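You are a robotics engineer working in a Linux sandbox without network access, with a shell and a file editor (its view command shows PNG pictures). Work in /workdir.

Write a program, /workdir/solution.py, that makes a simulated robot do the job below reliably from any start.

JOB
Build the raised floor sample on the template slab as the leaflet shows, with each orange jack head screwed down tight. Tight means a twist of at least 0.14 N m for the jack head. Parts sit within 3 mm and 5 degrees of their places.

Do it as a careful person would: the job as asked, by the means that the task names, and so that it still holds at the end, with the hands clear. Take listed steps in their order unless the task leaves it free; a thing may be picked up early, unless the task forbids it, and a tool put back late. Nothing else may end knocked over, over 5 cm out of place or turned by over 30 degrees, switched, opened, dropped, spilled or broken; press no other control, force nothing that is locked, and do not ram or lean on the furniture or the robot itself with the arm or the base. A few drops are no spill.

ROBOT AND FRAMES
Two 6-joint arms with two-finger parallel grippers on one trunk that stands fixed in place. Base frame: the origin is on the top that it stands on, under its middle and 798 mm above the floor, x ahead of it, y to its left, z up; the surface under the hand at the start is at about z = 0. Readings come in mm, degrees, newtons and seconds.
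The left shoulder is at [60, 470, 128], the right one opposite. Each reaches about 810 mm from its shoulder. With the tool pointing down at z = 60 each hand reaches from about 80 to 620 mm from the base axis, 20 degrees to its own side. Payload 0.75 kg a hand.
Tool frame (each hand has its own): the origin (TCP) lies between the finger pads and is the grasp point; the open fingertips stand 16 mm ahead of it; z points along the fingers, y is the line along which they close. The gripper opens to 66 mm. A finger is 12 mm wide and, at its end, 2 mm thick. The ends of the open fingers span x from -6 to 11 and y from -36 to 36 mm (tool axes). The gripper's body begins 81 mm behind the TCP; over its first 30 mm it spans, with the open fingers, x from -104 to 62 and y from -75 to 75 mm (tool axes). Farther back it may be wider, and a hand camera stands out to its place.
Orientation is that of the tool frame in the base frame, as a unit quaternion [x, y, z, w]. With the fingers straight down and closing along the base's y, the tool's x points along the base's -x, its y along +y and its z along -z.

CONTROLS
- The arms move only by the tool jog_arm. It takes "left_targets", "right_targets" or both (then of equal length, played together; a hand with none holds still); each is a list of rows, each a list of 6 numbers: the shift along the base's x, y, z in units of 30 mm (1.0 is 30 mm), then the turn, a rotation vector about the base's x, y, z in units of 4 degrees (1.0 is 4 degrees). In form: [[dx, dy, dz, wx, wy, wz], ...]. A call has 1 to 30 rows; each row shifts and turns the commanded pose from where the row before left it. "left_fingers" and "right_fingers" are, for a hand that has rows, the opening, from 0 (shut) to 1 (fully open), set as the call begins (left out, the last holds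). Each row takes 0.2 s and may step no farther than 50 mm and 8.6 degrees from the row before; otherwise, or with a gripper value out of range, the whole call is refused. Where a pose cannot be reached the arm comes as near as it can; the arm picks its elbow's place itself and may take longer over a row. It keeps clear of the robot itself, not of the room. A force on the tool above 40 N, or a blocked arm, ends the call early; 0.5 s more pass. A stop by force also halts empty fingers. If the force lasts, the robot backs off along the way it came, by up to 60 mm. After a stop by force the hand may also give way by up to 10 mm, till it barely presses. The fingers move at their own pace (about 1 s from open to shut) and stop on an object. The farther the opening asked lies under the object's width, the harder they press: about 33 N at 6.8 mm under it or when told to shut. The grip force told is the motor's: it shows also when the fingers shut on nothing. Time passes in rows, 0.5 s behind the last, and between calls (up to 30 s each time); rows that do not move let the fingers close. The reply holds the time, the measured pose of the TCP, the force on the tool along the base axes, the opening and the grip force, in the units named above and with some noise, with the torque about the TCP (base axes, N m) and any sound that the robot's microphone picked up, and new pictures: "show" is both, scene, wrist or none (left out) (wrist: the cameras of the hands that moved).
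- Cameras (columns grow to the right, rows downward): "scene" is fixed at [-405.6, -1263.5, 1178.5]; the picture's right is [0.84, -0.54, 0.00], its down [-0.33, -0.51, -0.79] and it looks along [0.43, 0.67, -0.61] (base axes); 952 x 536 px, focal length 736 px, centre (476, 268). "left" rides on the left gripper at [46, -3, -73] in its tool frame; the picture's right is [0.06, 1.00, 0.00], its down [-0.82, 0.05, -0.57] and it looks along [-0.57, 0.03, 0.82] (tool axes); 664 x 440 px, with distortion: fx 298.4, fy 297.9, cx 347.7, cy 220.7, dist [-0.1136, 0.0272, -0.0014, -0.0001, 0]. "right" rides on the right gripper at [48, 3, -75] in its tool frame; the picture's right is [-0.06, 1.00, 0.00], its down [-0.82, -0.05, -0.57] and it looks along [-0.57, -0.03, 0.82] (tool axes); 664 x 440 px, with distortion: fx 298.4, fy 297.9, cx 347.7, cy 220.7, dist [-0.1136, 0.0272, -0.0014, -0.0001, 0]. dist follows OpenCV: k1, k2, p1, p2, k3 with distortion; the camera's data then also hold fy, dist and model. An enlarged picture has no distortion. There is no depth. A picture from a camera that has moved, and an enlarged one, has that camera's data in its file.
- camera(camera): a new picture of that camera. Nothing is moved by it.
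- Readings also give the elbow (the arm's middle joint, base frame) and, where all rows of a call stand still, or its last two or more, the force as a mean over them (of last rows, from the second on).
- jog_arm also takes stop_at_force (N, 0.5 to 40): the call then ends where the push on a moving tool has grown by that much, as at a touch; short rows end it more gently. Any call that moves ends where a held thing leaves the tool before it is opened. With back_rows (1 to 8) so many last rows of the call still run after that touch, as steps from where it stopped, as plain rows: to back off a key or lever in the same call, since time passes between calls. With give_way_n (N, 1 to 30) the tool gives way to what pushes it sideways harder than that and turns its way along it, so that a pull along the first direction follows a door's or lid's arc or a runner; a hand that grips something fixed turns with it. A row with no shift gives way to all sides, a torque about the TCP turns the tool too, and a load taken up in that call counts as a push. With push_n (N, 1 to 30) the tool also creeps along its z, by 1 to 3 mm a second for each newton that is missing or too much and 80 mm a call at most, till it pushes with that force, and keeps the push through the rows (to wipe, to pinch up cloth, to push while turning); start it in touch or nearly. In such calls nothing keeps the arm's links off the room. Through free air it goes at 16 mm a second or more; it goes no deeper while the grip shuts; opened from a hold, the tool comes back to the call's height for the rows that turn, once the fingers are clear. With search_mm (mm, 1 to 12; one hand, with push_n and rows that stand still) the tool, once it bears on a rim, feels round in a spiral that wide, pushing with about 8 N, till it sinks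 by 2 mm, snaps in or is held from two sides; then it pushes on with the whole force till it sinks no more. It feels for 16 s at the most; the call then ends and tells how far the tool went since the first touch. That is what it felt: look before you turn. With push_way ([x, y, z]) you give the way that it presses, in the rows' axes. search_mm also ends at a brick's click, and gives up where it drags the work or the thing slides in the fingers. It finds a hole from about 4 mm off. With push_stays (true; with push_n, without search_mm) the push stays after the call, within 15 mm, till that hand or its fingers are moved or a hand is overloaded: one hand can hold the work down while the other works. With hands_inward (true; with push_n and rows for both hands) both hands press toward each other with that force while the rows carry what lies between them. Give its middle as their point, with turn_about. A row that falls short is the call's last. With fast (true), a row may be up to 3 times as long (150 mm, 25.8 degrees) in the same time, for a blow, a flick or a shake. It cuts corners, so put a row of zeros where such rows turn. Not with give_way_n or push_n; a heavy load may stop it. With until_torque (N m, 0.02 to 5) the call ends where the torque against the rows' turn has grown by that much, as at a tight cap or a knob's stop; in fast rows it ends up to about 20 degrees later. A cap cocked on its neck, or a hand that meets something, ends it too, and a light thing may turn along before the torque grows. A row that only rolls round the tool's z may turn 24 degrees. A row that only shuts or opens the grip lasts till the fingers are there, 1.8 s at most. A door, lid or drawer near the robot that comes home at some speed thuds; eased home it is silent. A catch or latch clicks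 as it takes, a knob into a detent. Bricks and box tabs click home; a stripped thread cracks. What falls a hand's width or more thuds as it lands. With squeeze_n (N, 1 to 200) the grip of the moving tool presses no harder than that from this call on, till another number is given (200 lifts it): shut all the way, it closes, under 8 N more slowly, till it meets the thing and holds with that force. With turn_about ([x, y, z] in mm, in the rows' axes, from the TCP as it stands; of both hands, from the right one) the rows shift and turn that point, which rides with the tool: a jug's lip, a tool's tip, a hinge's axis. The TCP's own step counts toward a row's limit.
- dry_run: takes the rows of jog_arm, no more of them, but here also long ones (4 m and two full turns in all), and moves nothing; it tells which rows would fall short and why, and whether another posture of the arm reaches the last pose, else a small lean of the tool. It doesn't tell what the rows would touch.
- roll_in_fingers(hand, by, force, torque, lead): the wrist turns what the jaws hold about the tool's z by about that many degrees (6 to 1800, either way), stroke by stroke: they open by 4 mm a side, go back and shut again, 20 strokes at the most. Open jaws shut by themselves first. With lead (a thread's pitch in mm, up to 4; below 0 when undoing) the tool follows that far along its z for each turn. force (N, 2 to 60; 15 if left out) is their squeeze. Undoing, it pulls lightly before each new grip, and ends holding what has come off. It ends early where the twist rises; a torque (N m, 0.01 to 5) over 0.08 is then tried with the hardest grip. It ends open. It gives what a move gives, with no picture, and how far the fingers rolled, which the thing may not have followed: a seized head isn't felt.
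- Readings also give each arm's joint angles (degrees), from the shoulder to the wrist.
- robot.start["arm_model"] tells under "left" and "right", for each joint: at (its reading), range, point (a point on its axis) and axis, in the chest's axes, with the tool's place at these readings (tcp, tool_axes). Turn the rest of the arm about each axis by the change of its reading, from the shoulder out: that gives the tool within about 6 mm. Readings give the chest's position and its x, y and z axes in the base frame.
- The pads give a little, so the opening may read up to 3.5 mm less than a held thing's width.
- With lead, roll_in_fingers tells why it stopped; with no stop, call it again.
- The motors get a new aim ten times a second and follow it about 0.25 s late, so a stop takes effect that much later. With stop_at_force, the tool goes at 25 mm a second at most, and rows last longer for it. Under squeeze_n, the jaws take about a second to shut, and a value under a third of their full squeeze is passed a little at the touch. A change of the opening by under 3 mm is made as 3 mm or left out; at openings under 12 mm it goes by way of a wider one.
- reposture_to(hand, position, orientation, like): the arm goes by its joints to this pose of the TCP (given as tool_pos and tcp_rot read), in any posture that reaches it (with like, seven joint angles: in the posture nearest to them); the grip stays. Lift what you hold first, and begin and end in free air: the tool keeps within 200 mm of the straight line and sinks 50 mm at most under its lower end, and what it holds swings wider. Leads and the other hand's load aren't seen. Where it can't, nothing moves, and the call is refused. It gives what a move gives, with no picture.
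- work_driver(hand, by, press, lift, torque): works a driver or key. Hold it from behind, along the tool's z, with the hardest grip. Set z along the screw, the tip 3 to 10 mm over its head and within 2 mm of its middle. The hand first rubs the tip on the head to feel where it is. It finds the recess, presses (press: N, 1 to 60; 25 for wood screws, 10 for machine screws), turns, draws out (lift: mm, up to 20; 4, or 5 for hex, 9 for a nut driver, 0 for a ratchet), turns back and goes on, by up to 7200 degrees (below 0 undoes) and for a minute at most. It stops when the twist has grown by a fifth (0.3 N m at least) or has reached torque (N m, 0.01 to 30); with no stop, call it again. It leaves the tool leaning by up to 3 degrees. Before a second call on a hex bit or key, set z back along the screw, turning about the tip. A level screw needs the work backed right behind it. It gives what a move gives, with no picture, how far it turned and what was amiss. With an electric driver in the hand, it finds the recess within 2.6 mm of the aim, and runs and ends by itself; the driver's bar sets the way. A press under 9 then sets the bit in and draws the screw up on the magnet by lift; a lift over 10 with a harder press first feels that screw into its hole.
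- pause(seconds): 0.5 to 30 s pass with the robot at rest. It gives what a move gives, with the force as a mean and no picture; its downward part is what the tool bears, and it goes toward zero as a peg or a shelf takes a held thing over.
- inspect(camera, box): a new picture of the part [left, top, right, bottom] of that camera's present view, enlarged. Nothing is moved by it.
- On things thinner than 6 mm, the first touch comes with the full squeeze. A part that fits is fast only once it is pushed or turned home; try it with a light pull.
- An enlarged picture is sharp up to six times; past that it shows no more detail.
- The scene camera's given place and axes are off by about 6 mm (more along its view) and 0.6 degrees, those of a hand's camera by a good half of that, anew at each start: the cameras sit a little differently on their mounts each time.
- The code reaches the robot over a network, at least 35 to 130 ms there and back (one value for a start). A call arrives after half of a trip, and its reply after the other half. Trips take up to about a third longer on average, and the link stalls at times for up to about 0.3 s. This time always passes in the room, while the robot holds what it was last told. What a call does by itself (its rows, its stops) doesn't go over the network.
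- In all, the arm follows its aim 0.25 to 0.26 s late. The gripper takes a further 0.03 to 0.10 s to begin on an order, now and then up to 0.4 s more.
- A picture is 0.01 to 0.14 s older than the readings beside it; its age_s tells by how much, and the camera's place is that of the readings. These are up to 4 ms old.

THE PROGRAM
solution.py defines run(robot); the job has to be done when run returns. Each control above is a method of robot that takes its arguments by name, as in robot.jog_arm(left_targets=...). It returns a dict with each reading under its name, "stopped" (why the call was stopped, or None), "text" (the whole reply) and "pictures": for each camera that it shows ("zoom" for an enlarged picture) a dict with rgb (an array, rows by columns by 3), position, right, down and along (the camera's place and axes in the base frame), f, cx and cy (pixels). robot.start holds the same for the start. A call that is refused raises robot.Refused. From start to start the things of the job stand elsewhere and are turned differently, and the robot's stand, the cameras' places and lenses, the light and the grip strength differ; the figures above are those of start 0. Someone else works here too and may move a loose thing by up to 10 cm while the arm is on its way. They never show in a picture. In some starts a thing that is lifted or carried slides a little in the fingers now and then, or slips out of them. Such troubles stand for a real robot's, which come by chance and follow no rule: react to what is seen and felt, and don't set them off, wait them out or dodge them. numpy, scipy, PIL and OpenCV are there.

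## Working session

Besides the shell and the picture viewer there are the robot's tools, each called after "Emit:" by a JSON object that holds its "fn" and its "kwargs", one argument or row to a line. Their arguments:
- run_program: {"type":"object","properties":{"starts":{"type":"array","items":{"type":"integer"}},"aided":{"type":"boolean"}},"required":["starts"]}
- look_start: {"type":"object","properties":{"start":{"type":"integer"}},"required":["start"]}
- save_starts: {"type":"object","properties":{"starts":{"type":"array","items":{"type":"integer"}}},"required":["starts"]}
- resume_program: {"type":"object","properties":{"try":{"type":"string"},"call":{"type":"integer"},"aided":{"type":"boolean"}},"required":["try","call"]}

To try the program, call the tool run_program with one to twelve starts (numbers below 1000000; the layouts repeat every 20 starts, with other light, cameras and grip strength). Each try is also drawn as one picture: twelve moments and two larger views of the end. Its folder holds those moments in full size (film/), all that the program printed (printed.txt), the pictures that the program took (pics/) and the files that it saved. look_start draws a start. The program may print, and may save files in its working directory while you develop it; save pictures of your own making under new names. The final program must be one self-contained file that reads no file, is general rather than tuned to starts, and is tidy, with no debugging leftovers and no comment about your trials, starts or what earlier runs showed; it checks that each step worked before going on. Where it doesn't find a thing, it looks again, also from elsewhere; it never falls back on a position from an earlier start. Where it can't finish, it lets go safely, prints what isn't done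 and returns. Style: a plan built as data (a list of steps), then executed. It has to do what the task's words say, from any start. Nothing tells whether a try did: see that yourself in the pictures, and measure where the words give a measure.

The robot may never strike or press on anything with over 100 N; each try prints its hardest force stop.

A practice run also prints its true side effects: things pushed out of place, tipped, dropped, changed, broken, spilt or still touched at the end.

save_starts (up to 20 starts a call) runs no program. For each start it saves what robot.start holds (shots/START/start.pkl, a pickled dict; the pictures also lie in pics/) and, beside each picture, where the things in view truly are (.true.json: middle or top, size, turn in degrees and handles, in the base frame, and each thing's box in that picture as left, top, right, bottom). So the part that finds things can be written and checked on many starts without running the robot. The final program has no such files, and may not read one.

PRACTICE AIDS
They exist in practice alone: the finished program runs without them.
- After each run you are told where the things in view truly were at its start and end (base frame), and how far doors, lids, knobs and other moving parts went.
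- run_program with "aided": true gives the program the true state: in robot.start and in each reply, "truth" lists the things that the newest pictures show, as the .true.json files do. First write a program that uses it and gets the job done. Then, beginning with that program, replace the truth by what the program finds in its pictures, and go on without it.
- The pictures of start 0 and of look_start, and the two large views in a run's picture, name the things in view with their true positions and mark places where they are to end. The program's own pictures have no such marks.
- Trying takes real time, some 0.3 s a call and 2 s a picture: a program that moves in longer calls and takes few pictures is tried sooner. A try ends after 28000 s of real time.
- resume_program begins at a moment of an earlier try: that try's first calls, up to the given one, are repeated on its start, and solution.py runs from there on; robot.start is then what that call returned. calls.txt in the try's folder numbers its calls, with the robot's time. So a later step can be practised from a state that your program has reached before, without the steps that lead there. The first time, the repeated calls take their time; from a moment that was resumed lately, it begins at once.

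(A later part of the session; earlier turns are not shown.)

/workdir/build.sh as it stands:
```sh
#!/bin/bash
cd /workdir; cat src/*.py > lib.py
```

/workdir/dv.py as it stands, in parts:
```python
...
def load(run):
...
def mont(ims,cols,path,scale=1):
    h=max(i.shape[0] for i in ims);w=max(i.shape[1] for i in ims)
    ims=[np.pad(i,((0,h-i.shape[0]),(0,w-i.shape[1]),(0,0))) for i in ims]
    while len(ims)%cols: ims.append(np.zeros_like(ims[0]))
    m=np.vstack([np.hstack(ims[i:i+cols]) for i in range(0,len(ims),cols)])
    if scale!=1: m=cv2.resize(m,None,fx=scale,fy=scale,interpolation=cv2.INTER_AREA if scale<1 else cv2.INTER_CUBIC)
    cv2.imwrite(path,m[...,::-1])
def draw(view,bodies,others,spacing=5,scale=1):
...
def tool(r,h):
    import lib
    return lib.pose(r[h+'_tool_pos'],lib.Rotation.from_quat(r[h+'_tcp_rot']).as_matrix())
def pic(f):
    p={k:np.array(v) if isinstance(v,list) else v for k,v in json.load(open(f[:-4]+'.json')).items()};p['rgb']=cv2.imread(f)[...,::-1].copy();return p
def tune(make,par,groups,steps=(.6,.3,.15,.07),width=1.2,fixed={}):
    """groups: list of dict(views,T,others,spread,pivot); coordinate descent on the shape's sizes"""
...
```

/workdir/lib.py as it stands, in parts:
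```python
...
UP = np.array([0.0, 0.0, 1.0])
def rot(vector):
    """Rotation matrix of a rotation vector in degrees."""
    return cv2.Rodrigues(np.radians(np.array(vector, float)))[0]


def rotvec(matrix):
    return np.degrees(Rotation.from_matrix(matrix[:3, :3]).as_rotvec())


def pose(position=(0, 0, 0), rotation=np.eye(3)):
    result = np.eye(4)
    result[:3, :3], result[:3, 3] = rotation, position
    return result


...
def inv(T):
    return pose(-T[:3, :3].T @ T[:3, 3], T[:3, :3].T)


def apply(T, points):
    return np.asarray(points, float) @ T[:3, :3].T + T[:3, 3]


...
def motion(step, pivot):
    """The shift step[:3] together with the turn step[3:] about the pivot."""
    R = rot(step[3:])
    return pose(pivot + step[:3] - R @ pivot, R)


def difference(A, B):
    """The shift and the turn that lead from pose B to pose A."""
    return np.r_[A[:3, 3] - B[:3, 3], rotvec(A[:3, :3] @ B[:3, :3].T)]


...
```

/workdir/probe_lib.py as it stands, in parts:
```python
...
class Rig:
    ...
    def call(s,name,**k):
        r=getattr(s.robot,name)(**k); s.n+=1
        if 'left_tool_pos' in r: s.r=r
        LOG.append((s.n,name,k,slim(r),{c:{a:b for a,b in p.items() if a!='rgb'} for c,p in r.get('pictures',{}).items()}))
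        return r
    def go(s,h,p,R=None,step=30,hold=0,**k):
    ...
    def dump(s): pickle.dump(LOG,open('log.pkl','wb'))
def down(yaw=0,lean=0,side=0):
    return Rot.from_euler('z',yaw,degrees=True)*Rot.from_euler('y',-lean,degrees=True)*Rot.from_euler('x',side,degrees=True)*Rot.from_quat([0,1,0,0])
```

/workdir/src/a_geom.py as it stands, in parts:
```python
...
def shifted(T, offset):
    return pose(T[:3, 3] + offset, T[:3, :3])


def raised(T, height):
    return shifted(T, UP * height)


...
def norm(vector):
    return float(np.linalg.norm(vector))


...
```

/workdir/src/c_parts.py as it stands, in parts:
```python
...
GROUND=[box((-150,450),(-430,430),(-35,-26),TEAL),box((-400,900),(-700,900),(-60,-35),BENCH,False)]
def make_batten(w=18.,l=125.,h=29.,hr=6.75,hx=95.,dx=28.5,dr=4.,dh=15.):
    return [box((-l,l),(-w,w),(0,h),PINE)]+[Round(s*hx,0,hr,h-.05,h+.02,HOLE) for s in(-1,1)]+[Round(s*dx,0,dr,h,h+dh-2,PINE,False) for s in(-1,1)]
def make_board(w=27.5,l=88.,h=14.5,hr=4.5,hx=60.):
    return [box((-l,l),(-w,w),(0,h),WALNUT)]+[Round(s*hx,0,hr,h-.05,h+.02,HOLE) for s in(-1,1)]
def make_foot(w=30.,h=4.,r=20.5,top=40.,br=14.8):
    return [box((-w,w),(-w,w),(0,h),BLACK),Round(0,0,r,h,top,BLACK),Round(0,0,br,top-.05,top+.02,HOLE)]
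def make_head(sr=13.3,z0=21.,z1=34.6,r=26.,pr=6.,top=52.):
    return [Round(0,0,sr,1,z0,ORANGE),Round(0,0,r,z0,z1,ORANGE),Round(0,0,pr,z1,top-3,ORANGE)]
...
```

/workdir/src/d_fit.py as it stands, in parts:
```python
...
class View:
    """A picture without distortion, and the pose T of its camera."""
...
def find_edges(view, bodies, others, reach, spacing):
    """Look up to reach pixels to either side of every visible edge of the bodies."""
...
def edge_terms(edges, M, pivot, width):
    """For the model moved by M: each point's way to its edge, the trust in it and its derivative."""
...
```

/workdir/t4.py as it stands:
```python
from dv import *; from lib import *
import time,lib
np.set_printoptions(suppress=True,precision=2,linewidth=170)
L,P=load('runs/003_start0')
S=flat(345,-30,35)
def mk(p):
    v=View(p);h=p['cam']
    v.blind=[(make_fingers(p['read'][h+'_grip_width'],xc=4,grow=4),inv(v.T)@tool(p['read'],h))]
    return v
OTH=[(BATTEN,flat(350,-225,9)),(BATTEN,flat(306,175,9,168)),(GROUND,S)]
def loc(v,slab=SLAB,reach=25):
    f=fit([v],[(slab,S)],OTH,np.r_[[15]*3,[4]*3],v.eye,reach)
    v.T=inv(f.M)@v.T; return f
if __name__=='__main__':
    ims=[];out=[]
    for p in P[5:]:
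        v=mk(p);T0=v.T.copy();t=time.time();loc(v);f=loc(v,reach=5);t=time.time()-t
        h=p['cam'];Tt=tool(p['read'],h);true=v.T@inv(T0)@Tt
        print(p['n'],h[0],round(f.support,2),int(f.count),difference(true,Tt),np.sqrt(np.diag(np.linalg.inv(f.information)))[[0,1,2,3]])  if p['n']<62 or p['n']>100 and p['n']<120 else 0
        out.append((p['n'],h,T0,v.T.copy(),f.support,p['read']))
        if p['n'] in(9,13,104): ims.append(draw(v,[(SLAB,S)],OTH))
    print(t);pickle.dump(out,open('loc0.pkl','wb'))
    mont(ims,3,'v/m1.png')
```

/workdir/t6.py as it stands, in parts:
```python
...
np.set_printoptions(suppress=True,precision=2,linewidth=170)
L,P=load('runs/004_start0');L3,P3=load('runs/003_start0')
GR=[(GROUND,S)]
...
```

View /workdir/v/m1.png

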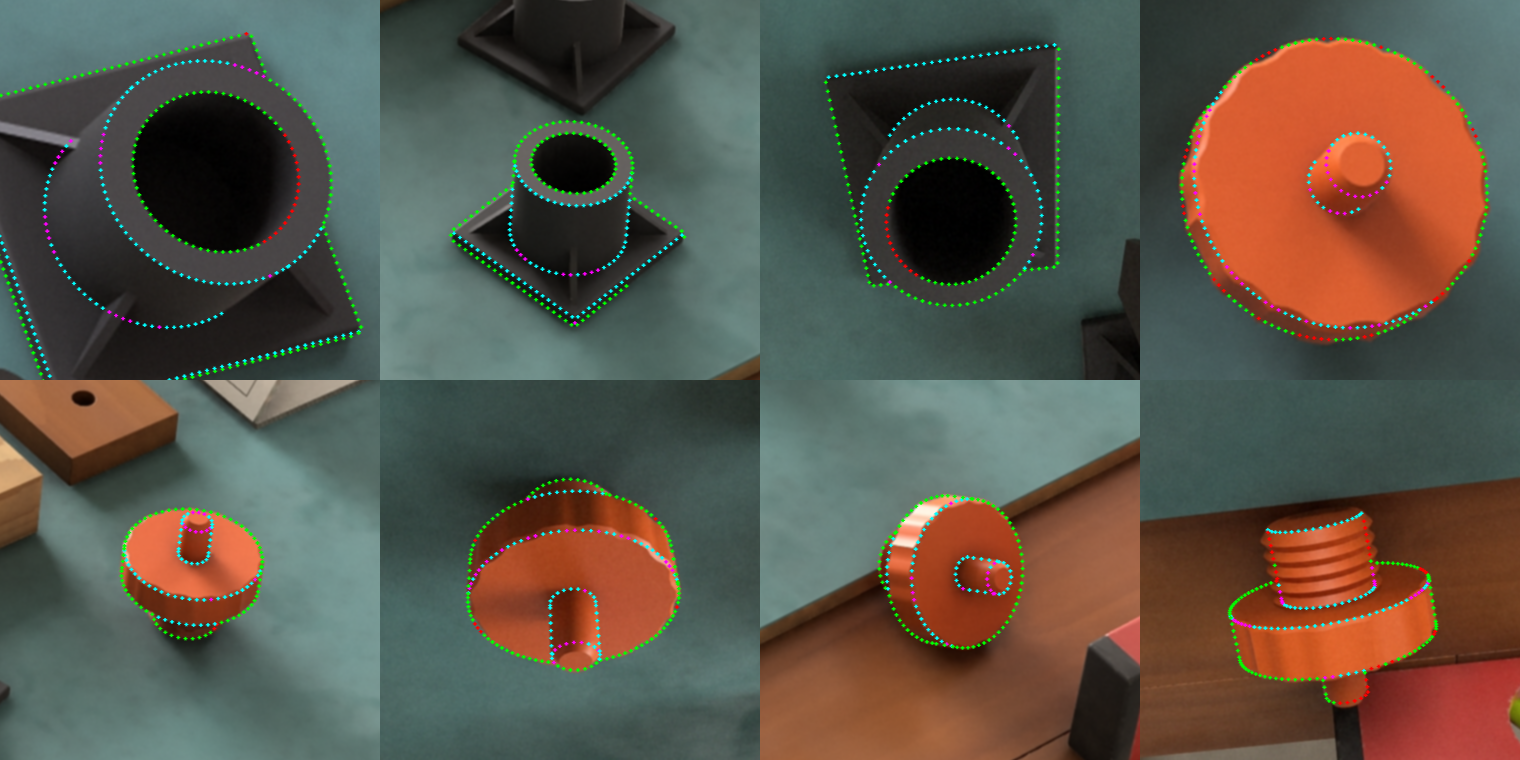

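```bash
cd /workdir
sed -i 's/r=20.5,top=40.,br=14.8/r=21.,top=39.8,br=15.2/; s/h=29.,hr=6.75/h=29.6,hr=6.75/; s/h=14.5,hr=4.5/h=14.6,hr=4.4/; s/sr=13.3,z0=21.,z1=34.6/sr=13.3,z0=20.5,z1=34./' src/c_parts.py; ./build.sh; python3 t4.py >/dev/null; cat > t7.py <<'E'
from dv import *; from lib import *
np.set_printoptions(suppress=True,precision=2,linewidth=170)
D=pickle.load(open('loc0.pkl','rb'))
def Ry(a):return rot((0,a,0))
def Rz(a):return rot((0,0,a))
def fk(q,S):
    R1=Rz(q[0]);R2=R1@Ry(q[1]);E=S+R2@[60,0,300];R3=R2@Ry(q[2]);W=E+R3[:,2]*300;R4=R3@Rz(q[3]);R5=R4@Ry(q[4]);R6=R5@Rz(q[5])
    return pose(W+R6[:,2]*200,R6),np.array([S,S,E,W,W,W]),np.array([UP,R1[:,1],R1[:,1],R3[:,2],R4[:,1],R5[:,2]])
def getq(r,h):
    s=1 if h=='right' else -1;j=r[h+'_joint angles'];return np.array([s*j[0],j[1],j[3],s*j[4],j[5],s*j[6]]),np.array([60,-470.*s,128])
def gravity(T,pts,ax):
    ms=[(0.8,pts[1]+.7*(pts[2]-pts[1]),1),(.75,(pts[2]+pts[3])/2,2),(.9,apply(T,(-10,0,-120)),5)]
    return np.array([sum(m*np.cross(p-pts[j],[0,0,-9.81])@ax[j] for m,p,k in ms if k>=j)/1000 for j in range(6)])
if __name__=='__main__':
  for h in('right','left'):
    d=[x for x in D if x[1]==h][:22]
    qs=np.array([getq(x[5],h)[0] for x in d]);S=getq(d[0][5],h)[1]
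    print(h,'fk err',np.abs([difference(fk(q,S)[0],tool(x[5],h)) for q,x in zip(qs,d)]).max(0))
    dirs=np.sign(np.diff(qs,axis=0,prepend=qs[:1]))
    tau=np.array([gravity(*fk(q,S)) for q in qs])
    mount=np.mean([inv(tool(x[5],h))@x[2] for x in d],0)
    def res(p,use):
        out=[]
        for q,x,di,t in zip(qs,d,dirs,tau):
            dq=p[:6]+use[0]*p[12:18]*t+use[1]*p[18:24]*di+use[2]*p[24:30]*np.tanh(t/.03)
            T=fk(q+dq,S)[0]@inv(fk(q,S)[0])@x[2]@pose(p[6:9],rot(p[9:12]))
            pv=np.array([345,-30,35.])
            E=x[3]@inv(T);out.append(np.r_[apply(E,pv)-pv,rotvec(E)*4])
        return np.r_[np.ravel(out),p[:6]/5,p[6:9]/4,p[9:12]/.5,p[12:]/5]
    for use in((0,0,0),(1,0,0),(1,1,0),(1,1,1)):
        s=least_squares(res,np.zeros(30),args=(use,),loss='soft_l1');r=s.fun[:6*len(d)].reshape(-1,6)
        print(use,'rms',r.std(0)/[1,1,1,4,4,4],'\n off',s.x[:6],'cam',s.x[6:12],'\n comp',s.x[12:18],'dir',s.x[18:24],'gs',s.x[24:])
    if h=='right':
        # joint errors solved picture by picture
        p=s.x
        for q,x,di,t in zip(qs,d,dirs,tau):
            f=lambda dq:difference(fk(q+dq,S)[0]@inv(fk(q,S)[0])@x[2]@pose(p[6:9],rot(p[9:12])),x[3])
            print(least_squares(f,np.zeros(6)).x,di.astype(int),t[1:])
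E
python3 t7.py
```

```text
right fk err [0.67 0.56 0.66 0.17 0.18 0.13]
(0, 0, 0) rms [0.55 0.46 0.98 0.2  0.44 0.07] 
 off [ 0.77  0.15 -0.07 -2.31 -0.41  5.29] cam [-0.22  1.77  2.41 -0.21  0.06  0.09] 
 comp [0. 0. 0. 0. 0. 0.] dir [0. 0. 0. 0. 0. 0.] gs [0. 0. 0. 0. 0. 0.]
(1, 0, 0) rms [0.56 0.46 0.86 0.22 0.44 0.07] 
 off [ 0.78 -0.11 -0.07 -2.32 -0.43  5.3 ] cam [-0.11  1.82  2.66 -0.16  0.05  0.08] 
 comp [ 0.    0.03  0.01  0.05  0.25 -1.34] dir [0. 0. 0. 0. 0. 0.] gs [0. 0. 0. 0. 0. 0.]
(1, 1, 0) rms [0.5  0.48 0.85 0.21 0.44 0.07] 
 off [ 0.78 -0.19 -0.6  -2.32 -0.37  5.3 ] cam [-0.12  1.6   3.02 -0.12  0.04  0.07] 
 comp [ 0.    0.04  0.13 -0.16  0.22 -0.87] dir [ 0.   -0.01 -0.   -0.04 -0.03 -0.01] gs [0. 0. 0. 0. 0. 0.]
(1, 1, 1) rms [0.5  0.47 0.85 0.2  0.45 0.07] 
 off [ 0.78 -0.09 -0.26 -2.32 -0.36  5.3 ] cam [-0.13  1.63  2.96 -0.14  0.04  0.08] 
 comp [-0.    0.04  0.11  0.17  0.61 -0.01] dir [ 0.   -0.01 -0.   -0.04 -0.03 -0.02] gs [ 0.   -0.09 -0.26 -0.03 -0.04 -0.09]
[ 0.84  0.12  0.03 -2.48 -0.58  5.39] [0 0 0 0 0 0] [6.53 3.75 0.02 0.11 0.01]
[ 0.64  0.23 -0.37 -2.14 -0.21  5.06] [ 1 -1  1 -1  1 -1] [ 5.62  3.82  0.07  0.08 -0.01]
[ 0.86 -0.49  1.01 -2.56 -1.2   5.36] [ 1  1 -1  1  1  1] [7.77 3.75 0.08 0.06 0.  ]
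[ 0.73  0.14 -0.17 -2.28 -0.28  5.25] [ 1 -1  1  1 -1 -1] [6.17 3.63 0.01 0.03 0.  ]
[ 0.91 -0.8   1.57 -2.44 -1.71  5.39] [-1  1 -1 -1  1 -1] [ 6.87  3.7  -0.04  0.03  0.  ]
[ 0.82 -0.11  0.31 -2.34 -0.83  5.3 ] [ 1  1  1 -1 -1  1] [ 7.22  3.69  0.02 -0.03 -0.  ]
[-0.05  0.96 -1.77 -1.76  1.03  4.48] [-1 -1  1  1  1  1] [ 5.57  3.72  0.02 -0.02 -0.  ]
[ 0.87 -0.12  0.35 -2.37 -0.89  5.36] [ 1  1 -1  1  1 -1] [ 7.69  3.62 -0.05 -0.14  0.  ]
[ 0.57  1.01 -2.   -2.04  1.34  4.99] [ 1 -1  1 -1 -1  1] [ 4.79  3.76  0.13  0.01 -0.01]
[ 0.72  0.6  -1.08 -2.17  0.27  5.44] [-1  1 -1  1  1 -1] [ 7.94  3.59 -0.   -0.16 -0.01]
[ 0.86  0.12 -0.04 -2.42 -0.52  5.35] [-1 -1  1  1 -1  1] [ 7.51  3.61 -0.09 -0.09  0.  ]
[ 0.26  0.07 -0.55 -1.81  0.5   4.74] [-1 -1  1 -1 -1 -1] [ 4.52  3.73 -0.07  0.04  0.01]
[ 0.26  0.31 -0.71 -1.89  0.41  4.79] [-1  1 -1 -1  1 -1] [ 5.01  3.74 -0.11  0.01  0.01]
[ 1.   -0.83  1.68 -2.51 -1.78  5.52] [ 1  1 -1 -1  1 -1] [ 7.4   3.68 -0.07 -0.03  0.01]
[ 0.85 -0.22  0.49 -2.31 -0.97  5.42] [ 1 -1  1 -1  1 -1] [ 6.7   3.56 -0.04 -0.19  0.01]
[ 1.03  0.07 -0.12 -2.62 -0.33  5.72] [-1 -1  1  1 -1 -1] [ 5.8   3.6  -0.16  0.02  0.01]
[ 0.76  0.33 -0.77 -2.22  0.27  5.26] [ 1 -1 -1 -1  1  1] [ 4.97  3.69  0.04 -0.06 -0.01]
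[ 1.   -0.12  0.3  -2.41 -0.7   5.54] [-1  1 -1  1 -1 -1] [ 6.2   3.62 -0.08 -0.08  0.01]
[ 0.31  0.61 -1.46 -1.78  0.93  4.86] [ 1 -1  1 -1  1  1] [ 5.31  3.68  0.09 -0.07 -0.01]
[ 0.55  0.1  -0.02 -2.27 -0.55  5.06] [-1  1 -1 -1  1 -1] [ 6.62  3.73  0.11  0.02 -0.01]
[-0.01  1.31 -2.63 -1.55  1.44  4.9 ] [ 1  1 -1  1  1 -1] [ 7.12  3.54 -0.02 -0.13 -0.01]
[ 0.87  0.01  0.15 -2.44 -0.7   5.33] [-1  1  1 -1 -1  1] [ 7.66  3.74 -0.01  0.01  0.  ]
left fk err [0.5  0.57 0.94 0.17 0.15 0.15]
(0, 0, 0) rms [0.81 0.79 1.2  0.34 0.51 0.21] 
 off [ 0.08  0.52 -0.29 -0.38  0.2   2.4 ] cam [  2.32   2.09 -13.     0.14   0.03   0.02] 
 comp [0. 0. 0. 0. 0. 0.] dir [0. 0. 0. 0. 0. 0.] gs [0. 0. 0. 0. 0. 0.]
(1, 0, 0) rms [0.81 0.73 1.23 0.33 0.5  0.2 ] 
 off [ 0.08  0.7  -0.72 -0.39  0.12  2.4 ] cam [  2.43   2.2  -13.74   0.14   0.02   0.02] 
 comp [-0.   -0.01  0.12  0.35 -0.74 -3.21] dir [0. 0. 0. 0. 0. 0.] gs [0. 0. 0. 0. 0. 0.]
(1, 1, 0) rms [0.82 0.73 1.2  0.33 0.48 0.18] 
 off [ 0.08  0.49 -0.11 -0.4  -0.03  2.4 ] cam [  2.49   2.32 -13.98   0.2    0.1    0.07] 
 comp [ 0.    0.01 -0.03 -0.13 -0.64 -3.55] dir [-0.01 -0.05 -0.03 -0.09  0.   -0.06] gs [0. 0. 0. 0. 0. 0.]
(1, 1, 1) rms [0.77 0.78 1.2  0.33 0.47 0.17] 
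 off [ 0.12  0.24 -0.07 -0.45 -0.05  2.43] cam [  2.39   2.16 -14.13   0.18   0.14   0.09] 
 comp [-0.    0.02 -0.02  0.63 -1.49 -0.01] dir [-0.   -0.05 -0.03 -0.1  -0.01 -0.07] gs [-0.    0.24 -0.07 -0.07  0.08 -0.27]
```

```bash
cd /workdir; cat > t8.py <<'E'
from dv import *; from lib import *; from t4 import mk,S,OTH,loc; from t7 import fk,getq,gravity
np.set_printoptions(suppress=True,precision=2,linewidth=170)
L,P=load('runs/003_start0')
def corr(p):
    v=mk(p);T0=v.T.copy();loc(v);loc(v,reach=5)
    e=find_edges(v,[(SLAB,S)],OTH,4,6);way,tr,_=edge_terms(e,np.eye(4),np.zeros(3),1.5)
    k=(tr>.5)&~e.crease
    return dict(X=e.points[k],n=e.across[k],m=(e.start[k]+way[k,None]*e.across[k]-v.centre)/v.f,f=v.f,T0=T0,T=v.T,read=p['read'])
def rs(c,T,l):
    x=apply(inv(T),c['X']);x=x[:,:2]/x[:,2:];r2=(x*x).sum(1,keepdims=True)
    x=x*(1+l[0]/100+l[3]/100*r2)*[1,1+l[4]/100]+l[1:3]/100
    return ((x-c['m'])*c['n']).sum(1)*c['f']
for h in('right','left'):
    C=[corr(p) for p in P if p['cam']==h][:22]
    qs=np.array([getq(c['read'],h)[0] for c in C]);Sh=getq(C[0]['read'],h)[1]
    dirs=np.sign(np.diff(qs,axis=0,prepend=qs[:1]));tau=np.array([gravity(*fk(q,Sh)) for q in qs])
    print(h,'free poses rms',np.concatenate([rs(c,c['T'],np.zeros(5)) for c in C]).std().round(3))
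    def cams(p):
        return [fk(q+p[:6]+p[17:23]*t+p[23:29]*di,Sh)[0]@inv(fk(q,Sh)[0])@c['T0']@pose(p[6:9],rot(p[9:12])) for q,c,di,t in zip(qs,C,dirs,tau)]
    for name,idx in(('f',[12]),('f c',[12,13,14]),('f c k a',range(12,17)),('+comp',range(12,23)),('+dir',range(12,29))):
        idx=list(range(12))+list(idx)
        def full(x): p=np.zeros(29);p[idx]=x;return p
        def res(x):
            p=full(x);return np.concatenate([rs(c,T,p[12:17]) for c,T in zip(C,cams(p))]+[p/3])
        s=least_squares(res,np.zeros(len(idx)));s=least_squares(res,s.x,loss='soft_l1',f_scale=.5);p=full(s.x)
        print(name,'rms',s.fun[:-29].std().round(3),'off',p[:6],'cam',p[6:12],'lens',p[12:17],*(['\n  comp',p[17:23],'dir',p[23:]] if name[0]=='+' else []))
        if name in('f c','+dir'):
            out=[]
            for c,T in zip(C,cams(p)):
                pv=S[:3,3];out.append(least_squares(lambda d:rs(c,motion(d,pv)@T,p[12:17]),np.zeros(6),loss='soft_l1',f_scale=.5).x)
            print('   per-picture scatter',np.std(out,0))
E
time python3 t8.py
```

```text
right free poses rms 0.424
f rms 0.532 off [ 0.84 -0.18  0.3  -2.35 -0.65  4.55] cam [ 1.27  1.56  4.25 -0.23 -0.55  0.67] lens [-0.17  0.    0.    0.    0.  ]
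f c rms 0.524 off [ 0.84 -0.11  0.25 -2.36 -0.61  4.65] cam [ 1.38  1.81  3.55 -0.4  -0.38  0.59] lens [0.01 0.29 0.34 0.   0.  ]
   per-picture scatter [0.52 0.35 0.95 0.19 0.39 0.09]
f c k a rms 0.519 off [ 0.84 -0.08  0.22 -2.36 -0.6   4.7 ] cam [ 1.28  1.84  3.25 -0.39 -0.26  0.56] lens [-0.02  0.43  0.33  0.26  0.05]
+comp rms 0.512 off [ 0.82  0.13  0.89 -2.34 -0.48  4.54] cam [ 1.27  1.55  3.2  -0.43 -0.31  0.69] lens [-0.04  0.46  0.3   0.29  0.07] 
  comp [ 0.   -0.02 -0.22 -0.11  0.31 -0.55] dir [0. 0. 0. 0. 0. 0.]
+dir rms 0.496 off [ 0.84 -0.03  0.73 -2.36 -0.48  5.38] cam [ 0.62  1.78  3.7  -0.35  0.14  0.01] lens [-0.03  0.43  0.4   0.26 -0.03] 
  comp [-0.   -0.   -0.18 -0.24  0.4  -0.54] dir [ 0.01 -0.01 -0.01 -0.02 -0.02 -0.03]
   per-picture scatter [0.43 0.32 0.89 0.17 0.39 0.09]
left free poses rms 0.662
f rms 0.846 off [ 0.17  0.26 -0.04 -0.4   0.07  2.92] cam [  2.28   1.54 -11.09   0.15   0.14  -0.32] lens [-0.2  0.   0.   0.   0. ]
f c rms 0.83 off [ 0.15  0.24 -0.01 -0.39  0.05  4.05] cam [  1.16   2.04 -11.64  -0.1    0.82  -1.24] lens [ 0.03 -0.01  0.68  0.    0.  ]
   per-picture scatter [0.56 0.54 0.91 0.29 0.45 0.2 ]
f c k a rms 0.818 off [ 0.15  0.24 -0.01 -0.4   0.06  4.54] cam [  0.73   2.36 -11.48  -0.11   1.02  -1.62] lens [ 0.11 -0.18  0.84  0.57 -0.45]
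+comp rms 0.802 off [ 0.21  0.96  0.29 -0.49 -0.05  3.65] cam [  1.35   3.73 -14.17  -0.27   0.47  -0.82] lens [-0.13 -0.31  1.02  0.18 -0.61] 
  comp [-0.   -0.03 -0.1  -1.03 -0.81 -5.58] dir [0. 0. 0. 0. 0. 0.]
+dir rms 0.79 off [ 0.23  0.98  0.36 -0.52 -0.11  2.76] cam [  2.07   3.71 -14.41  -0.29  -0.04  -0.05] lens [-0.17 -0.3   0.94  0.11 -0.6 ] 
  comp [-0.   -0.03 -0.11 -1.09 -0.95 -7.48] dir [ 0.   -0.01 -0.01  0.    0.01 -0.02]
   per-picture scatter [0.53 0.53 0.89 0.28 0.44 0.2 ]
real	0m15.231s
user	0m23.310s
sys	0m0.168s
```

```bash
cd /workdir; cat >> t8.py <<'E'
    if h=='right':
        Ps=[p for p in P if p['cam']==h][:22];ims=[]
        for i,(c,T) in enumerate(zip(C,cams(p))):
            d=least_squares(lambda d:rs(c,motion(d,pv)@T,p[12:17]),np.zeros(6),loss='soft_l1',f_scale=.5)
            print(i,d.x,rs(c,T,p[12:17]).std().round(2),d.fun.std().round(2),'q',qs[i].round(),'tau5',tau[i][4].round(2),Ps[i]['age_s'])
            if i in(2,4,13,20):
                im=cv2.resize(Ps[i]['rgb'],None,fx=2,fy=2,interpolation=cv2.INTER_CUBIC);r=rs(c,T,p[12:17]);v=View(Ps[i]);m=c['m']*v.f+v.centre
                for a,n,e in zip(m,c['n'],r): cv2.line(im,tuple((a*2+.5).astype(int)),tuple((a*2+.5+n*e*20).astype(int)),(255,0,0),1)
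                ims.append(im[:600,250:1150])
        mont(ims,2,'v/m1.png',.9);break
E
sed -i "s/for name,idx in(('f',\[12\]),('f c',\[12,13,14\]),('f c k a',range(12,17)),('+comp',range(12,23)),('+dir',range(12,29))):/for name,idx in(('f c',[12,13,14]),):/" t8.py; python3 t8.py
```

```text
right free poses rms 0.424
f c rms 0.524 off [ 0.84 -0.11  0.25 -2.36 -0.61  4.65] cam [ 1.38  1.81  3.55 -0.4  -0.38  0.59] lens [0.01 0.29 0.34 0.   0.  ]
   per-picture scatter [0.52 0.35 0.95 0.19 0.39 0.09]
0 [ 0.07  0.05 -0.05 -0.05  0.09 -0.02] 0.25 0.23 q [58. 14. 91.  4. 71. 53.] tau5 0.11 0.095
1 [ 0.09  0.01  0.71 -0.02  0.42  0.02] 0.43 0.38 q [58.  4. 91. -7. 85. -9.] tau5 0.08 0.088
2 [ 0.01 -0.41  0.19  0.11 -0.1   0.03] 0.4 0.36 q [59. 26. 54. -1. 99. 59.] tau5 0.06 0.081
3 [-0.16  0.26  0.43 -0.09  0.3  -0.11] 0.58 0.53 q [61. 11. 95.  5. 76. 51.] tau5 0.03 0.109
4 [-0.16 -0.08 -0.17  0.34  0.01  0.02] 0.35 0.33 q [ 57.  17.  61.   3. 107.   1.] tau5 0.03 0.112
5 [ 0.    0.04  0.1   0.12 -0.    0.01] 0.44 0.43 q [58. 21. 76. -0. 92. 11.] tau5 -0.03 0.083
6 [-0.14 -1.2   2.51 -0.16  1.47 -0.07] 0.88 0.67 q [ 55.   5.  81.  -0. 103.  13.] tau5 -0.02 0.101
7 [ 0.08  0.34 -0.09  0.05 -0.04 -0.04] 0.42 0.33 q [ 57.  27.  63.   5. 108.   9.] tau5 -0.14 0.108
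8 [-0.8  -0.03  1.6  -0.38  0.44 -0.22] 0.56 0.49 q [66. -2. 93. -6. 94. 42.] tau5 0.01 0.103
9 [-0.01  0.29  0.72 -0.21  0.38 -0.23] 0.37 0.29 q [ 63.  30.  57.   4. 112.  34.] tau5 -0.16 0.107
10 [ 0.05  0.21  0.08 -0.1   0.22 -0.03] 0.31 0.26 q [58. 25. 75. 12. 93. 36.] tau5 -0.09 0.092
11 [-1.57 -0.61  2.43  0.17  0.89  0.14] 0.57 0.37 q [ 54.  -4. 106.  10.  82.  29.] tau5 0.04 0.086
12 [-0.19 -0.33  1.59  0.1   0.73  0.08] 0.53 0.46 q [49. -0. 97.  9. 89.  4.] tau5 0.01 0.105
13 [-0.46 -0.25 -0.74  0.32 -0.19 -0.06] 0.5 0.36 q [ 50.  23.  59.   6. 108.   4.] tau5 -0.03 0.109
14 [ 0.17  0.31  0.01  0.08  0.09 -0.06] 0.51 0.45 q [ 57.  17.  72.   2. 114.  -5.] tau5 -0.19 0.094
15 [ 0.63 -0.47 -0.13 -0.42  0.04 -0.  ] 0.51 0.33 q [ 42.   8. 100.   9.  76. -43.] tau5 0.02 0.111
16 [-0.76 -0.09  1.29 -0.22  0.39 -0.07] 0.39 0.32 q [ 62.  -0.  89.  -3. 104.   2.] tau5 -0.06 0.082
17 [-0.5  -0.2  -0.11 -0.14  0.09 -0.01] 0.62 0.48 q [ 47.  12.  88.   4.  94. -13.] tau5 -0.08 0.099
18 [-1.14  0.24  2.73  0.    0.97 -0.17] 0.51 0.46 q [66.  3. 91. -1. 95. 55.] tau5 -0.07 0.083
19 [ 0.58 -0.26  0.19  0.08  0.17 -0.04] 0.54 0.45 q [ 58.  14.  67.  -5. 103.  35.] tau5 0.02 0.111
20 [ 0.44 -0.04  0.13  0.06  0.17 -0.03] 0.27 0.24 q [ 60.  21.  57.   5. 119.  30.] tau5 -0.13 0.096
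21 [ 0.   -0.    0.17 -0.01  0.09  0.02] 0.39 0.38 q [54. 25. 70.  5. 90. 32.] tau5 0.01 0.09
```

View /workdir/v/m1.png

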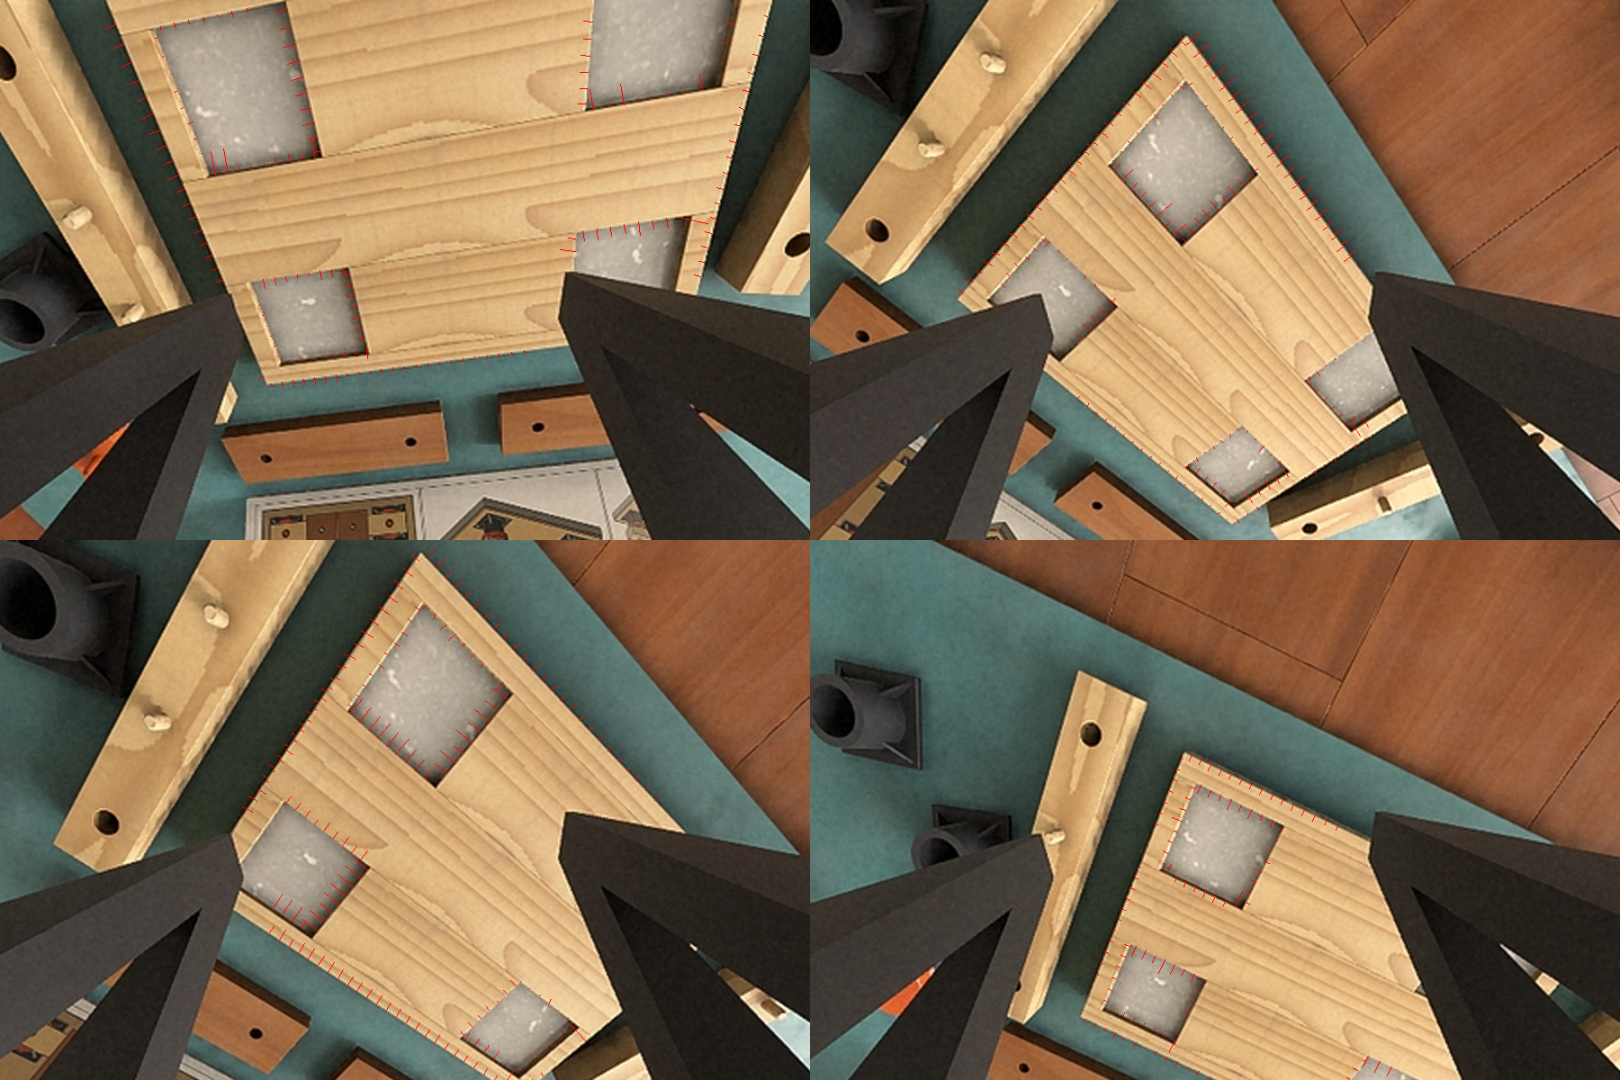

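```bash
cd /workdir
cat > t9.py <<'E'
from dv import *; from lib import *; from t7 import fk,getq,gravity
np.set_printoptions(suppress=True,precision=2,linewidth=170)
L=pickle.load(open('runs/003_start0/log.pkl','rb'))
st=pickle.load(open('shots/0/start.pkl','rb'))
h='right';cmd=tool(st,h);q,S=getq(st,h)
def ik(T,q): return least_squares(lambda x:difference(fk(x,S)[0],T)*[1,1,1,4,4,4],q).x
qm0=q;qc0=q
for n,name,k,r,_ in L:
    if name!='jog_arm' or h+'_targets' not in k: continue
    for row in k[h+'_targets']:
        prev=cmd;cmd=pose(cmd[:3,3]+30*np.array(row[:3]),rot(4*np.array(row[3:]))@cmd[:3,:3])
        if any(row): lastp=prev
    q=getq(r,h)[0];qm=ik(tool(r,h),q);qc=ik(cmd,q);d=qc-ik(lastp,q)
    if n<76: print(n,'err',qm-qc,'last step',d.round(1),'moved' if n>50 else '',(qm-qm0) if n>50 else '')
    qm0=qm
E
python3 t9.py
```

```text
2 err [-0.27  0.49 -0.93  0.36  0.33 -0.07] last step [-3.7 -4.6  3.8  0.   0.8 -3.7]  
8 err [-0.03 -0.61  1.04 -0.28 -0.    0.01] last step [ 1.2  4.5 -3.   0.4 -2.   0.7]  
10 err [-0.68  0.9  -0.38  1.06  0.35 -0.45] last step [ 0.2 -1.6  0.7 -1.5  0.6 -7. ]  
12 err [-0.14 -0.39  0.73 -0.32 -0.29 -0.03] last step [ 0.   2.8 -5.   0.8  1.8  7.8]  
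14 err [-0.13  0.68  0.08 -0.28  0.06  0.13] last step [ 0.4 -2.1  6.6  1.2 -4.  -2. ]  
16 err [-0.29 -0.04  0.04  0.65  0.44  0.03] last step [-0.3  1.8 -6.2 -0.5  4.6 -7.1]  
18 err [-0.59 -0.44 -0.09  0.67  0.45 -0.78] last step [ 0.1  1.8  2.8 -0.8 -3.2  2.7]  
20 err [-0.47  0.76 -0.25  0.56 -0.03 -0.73] last step [-0.7 -3.  -0.1  0.   2.8  0.3]  
22 err [-0.38 -0.35  0.58  0.32  0.17  0.2 ] last step [ 0.5  6.3 -6.   1.4  2.2 -1.2]  
24 err [-0.28  0.5  -0.31  0.39  0.38 -0.46] last step [ 3.2 -6.4  5.3 -3.5 -1.4  9.3]  
26 err [-0.06 -0.84  1.15  0.17 -0.55  0.29] last step [ -0.5   9.5 -12.4   2.4   6.9  -1.5]  
28 err [-0.09  0.78  0.22 -0.07  0.18  0.08] last step [-2.5 -2.9  9.   3.7 -9.8  0.6]  
30 err [-0.17  0.33 -0.15  0.62  0.64  0.03] last step [-1.3 -5.5  5.  -0.4 -1.3 -1.3]  
32 err [-0.23 -0.59  0.55  0.79  0.19  0.11] last step [-1.2  1.7 -3.1 -0.4  2.7 -8.2]  
34 err [-0.55 -0.37  0.53  0.93  0.19  0.31] last step [  0.3   6.7 -11.8  -0.8   5.9  -0.4]  
36 err [-0.48  1.11 -0.33  0.9   0.26  0.28] last step [ 2.3 -2.3  4.7 -1.2  1.8 -2.6]  
38 err [-0.24  1.   -0.58  0.38  1.46 -0.16] last step [-3.6 -0.6  4.5  3.  -7.1 -9. ]  
40 err [-0.37  0.72  0.03  0.63  0.39 -0.26] last step [ 3.3 -0.  -3.3 -1.2  5.8  6.9]  
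42 err [-0.26 -0.48  0.44  0.54  0.71  0.1 ] last step [-3.3  4.  -1.4  1.9 -1.6 -3.8]  
44 err [-0.22  0.51  0.19  0.44  0.37 -0.23] last step [ 3.  -0.5 -0.6 -1.   1.2 10.1]  
46 err [-0.09 -0.36  0.33  0.79  0.13 -0.03] last step [-1.8  3.6 -7.1 -0.9  2.2 -5.1]  
48 err [-0.29 -0.12 -0.18  0.15  0.42  0.15] last step [ 0.9  2.3 -3.   3.8  5.1 -1.2]  
50 err [ 0.01 -0.75  0.55  0.33  0.06  0.05] last step [-1.   1.4  1.8  0.  -5.4  0.7]  
52 err [-0.02 -0.75  0.94  0.33 -0.17  0.21] last step [-0.1  0.1 -0.2 -0.   0.1 -0.1] moved [-0.13  0.14  0.18 -0.   -0.15  0.08]
54 err [-0.01 -0.84  1.1   0.33 -0.25  0.22] last step [-0.1  0.1 -0.2 -0.   0.1 -0.1] moved [-0.09  0.04 -0.04 -0.01  0.01 -0.09]
56 err [ 0.   -0.73  1.22  0.33 -0.32  0.22] last step [-0.1  0.1 -0.2 -0.   0.1 -0.1] moved [-0.08  0.24 -0.09 -0.01  0.02 -0.09]
58 err [ 0.02 -0.87  1.4   0.33 -0.35  0.23] last step [-0.1  0.1 -0.2 -0.   0.1 -0.1] moved [-0.08 -0.01 -0.04 -0.01  0.06 -0.07]
60 err [-0.08 -0.71  1.14  0.32 -0.24  0.15] last step [ 0.1 -0.1  0.2  0.  -0.1  0.1] moved [-0.    0.03 -0.05 -0.    0.02 -0.  ]
62 err [-0.18 -0.57  0.91  0.31 -0.15  0.05] last step [ 0.1 -0.1  0.2  0.  -0.1  0.1] moved [-0.01  0.01 -0.02 -0.    0.01 -0.01]
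64 err [-0.28 -0.44  0.7   0.3  -0.06 -0.04] last step [ 0.1 -0.1  0.2  0.  -0.1  0.1] moved [0. 0. 0. 0. 0. 0.]
66 err [-0.37 -0.32  0.53  0.29 -0.   -0.12] last step [ 0.1 -0.1  0.2  0.  -0.1  0.1] moved [ 0.01 -0.01  0.04  0.   -0.03  0.01]
68 err [-0.42 -0.51  0.86  0.29 -0.13 -0.19] last step [ 0.1  0.2 -0.3  0.   0.1  0.1] moved [ 0.01 -0.01  0.04  0.   -0.03  0.01]
70 err [-0.34 -0.68  1.13  0.3  -0.25 -0.01] last step [ 0.1  0.2 -0.3  0.   0.1  0.1] moved [ 0.15  0.01 -0.02  0.02 -0.01  0.26]
72 err [-0.4  -0.83  1.35  0.3  -0.32 -0.07] last step [ 0.1  0.2 -0.3  0.   0.1  0.1] moved [ 0.01  0.03 -0.07  0.    0.04  0.02]
74 err [-0.47 -0.82  1.21  0.21 -0.26 -0.13] last step [ 0.1  0.2 -0.3  0.   0.1  0.1] moved [-0.01  0.19 -0.44 -0.08  0.16  0.01]
```

```bash
cd /workdir; cat > kin_probe.py <<'E'
def Ry(a):return rot((0,a,0))
def Rz(a):return rot((0,0,a))
def fk(q,S):
    R1=Rz(q[0]);R2=R1@Ry(q[1]);E=S+R2@[60,0,300];R3=R2@Ry(q[2]);W=E+R3[:,2]*300;R4=R3@Rz(q[3]);R5=R4@Ry(q[4]);R6=R5@Rz(q[5])
    return pose(W+R6[:,2]*200,R6)
def ik(T,S):
    W=T[:3,3]-200*T[:3,2]-S;h=np.degrees(np.arctan2(W[1],W[0]));r=np.hypot(*W[:2]);d=norm(W);U=np.hypot(60,300)
    a=np.degrees(np.arccos((U*U+d*d-9e4)/(2*U*d)));b=np.degrees(np.arccos((U*U+9e4-d*d)/(2*U*300)))
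    q2=np.degrees(np.arctan2(r,W[2]))-a-11.31;q3=180-b+11.31
    R=(Rz(h)@Ry(q2+q3)).T@T[:3,:3]
    return np.r_[h,q2,q3,np.degrees([np.arctan2(R[1,2],R[0,2]),np.arccos(R[2,2]),np.arctan2(R[2,1],-R[2,0])])]
E
cat src/a_geom.py probe_lib.py kin_probe.py > solution.py; cat >> solution.py <<'E'
def run(robot):
    g=Rig(robot); np.set_printoptions(suppress=True,precision=2,linewidth=170)
    g.go('left',[250,420,280],down())
    h='right';S=np.array([60,-470,128.])
    def read(): p,R=g.pose(h);return pose(p,R.as_matrix())
    C=[read()]
    def send(Ts,**k):
        rows=[]
        for T in Ts:
            d=difference(T,C[0]);n=int(max(1,np.ceil(norm(d[:3])/30),np.ceil(norm(d[3:])/8)))
            rows+=[[float(x) for x in d/n/[30,30,30,4,4,4]]]*n;C[0]=T
        while rows: r=g.call('jog_arm',right_targets=rows[:30],**k);rows=rows[30:]
    def show(tag,T): print(tag,difference(read(),T),'q',ik(read(),S)-ik(T,S),'lag',ik(C[0],S)-ik(read(),S))
    for p,yaw in(((285,-125,120),30),((405,-125,120),0),((300,-300,120),-40)):
        T=pose(p,down(yaw).as_matrix());qt=ik(T,S)
        print('ILC');send([raised(T,40)]);off=np.zeros(6)
        for i in range(5):
            A=motion(off,T[:3,3])@T;send([raised(A,20),raised(A,10),raised(A,5),A]);show('ilc',T);off-=difference(read(),T)
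        for i in range(3): g.call('pause',seconds=1.);show('wait',T)
        print('dither');send([shifted(T,[20,20,40])]);off=np.zeros(6)
        for i in range(4):
            amp=np.array([.5,1.3,1.5,.8,.8,.6])
            send([fk(qt+off,S)]+[fk(qt+off+amp*a*s,S) for a in(1,.8,.6,.45,.3) for s in(1,1,-1,-1)]+[fk(qt+off,S)]);show('dit',T);off-=ik(read(),S)-qt
        print('joint');send([shifted(T,[20,20,40]),T]);
        for i in range(7):
            q=ik(read(),S);e=qt-q;lag=ik(C[0],S)-q
            if i==0: mid=np.array([.3,0,-.3,-.3,-.2,0]);band=np.array([.18,.6,.55,.25,.2,.2]);last=np.zeros(6)
            new=np.where(np.sign(e)==last,lag,mid+band*np.sign(e));mv=np.abs(e)>[.04,.06,.08,.15,.15,.15]
            last=np.where(mv,np.sign(e),0)
            send([fk(np.where(mv,qt+new,q+mid),S)]);show('jnt',T)
    g.dump()
E
```

```text
(no output)
```

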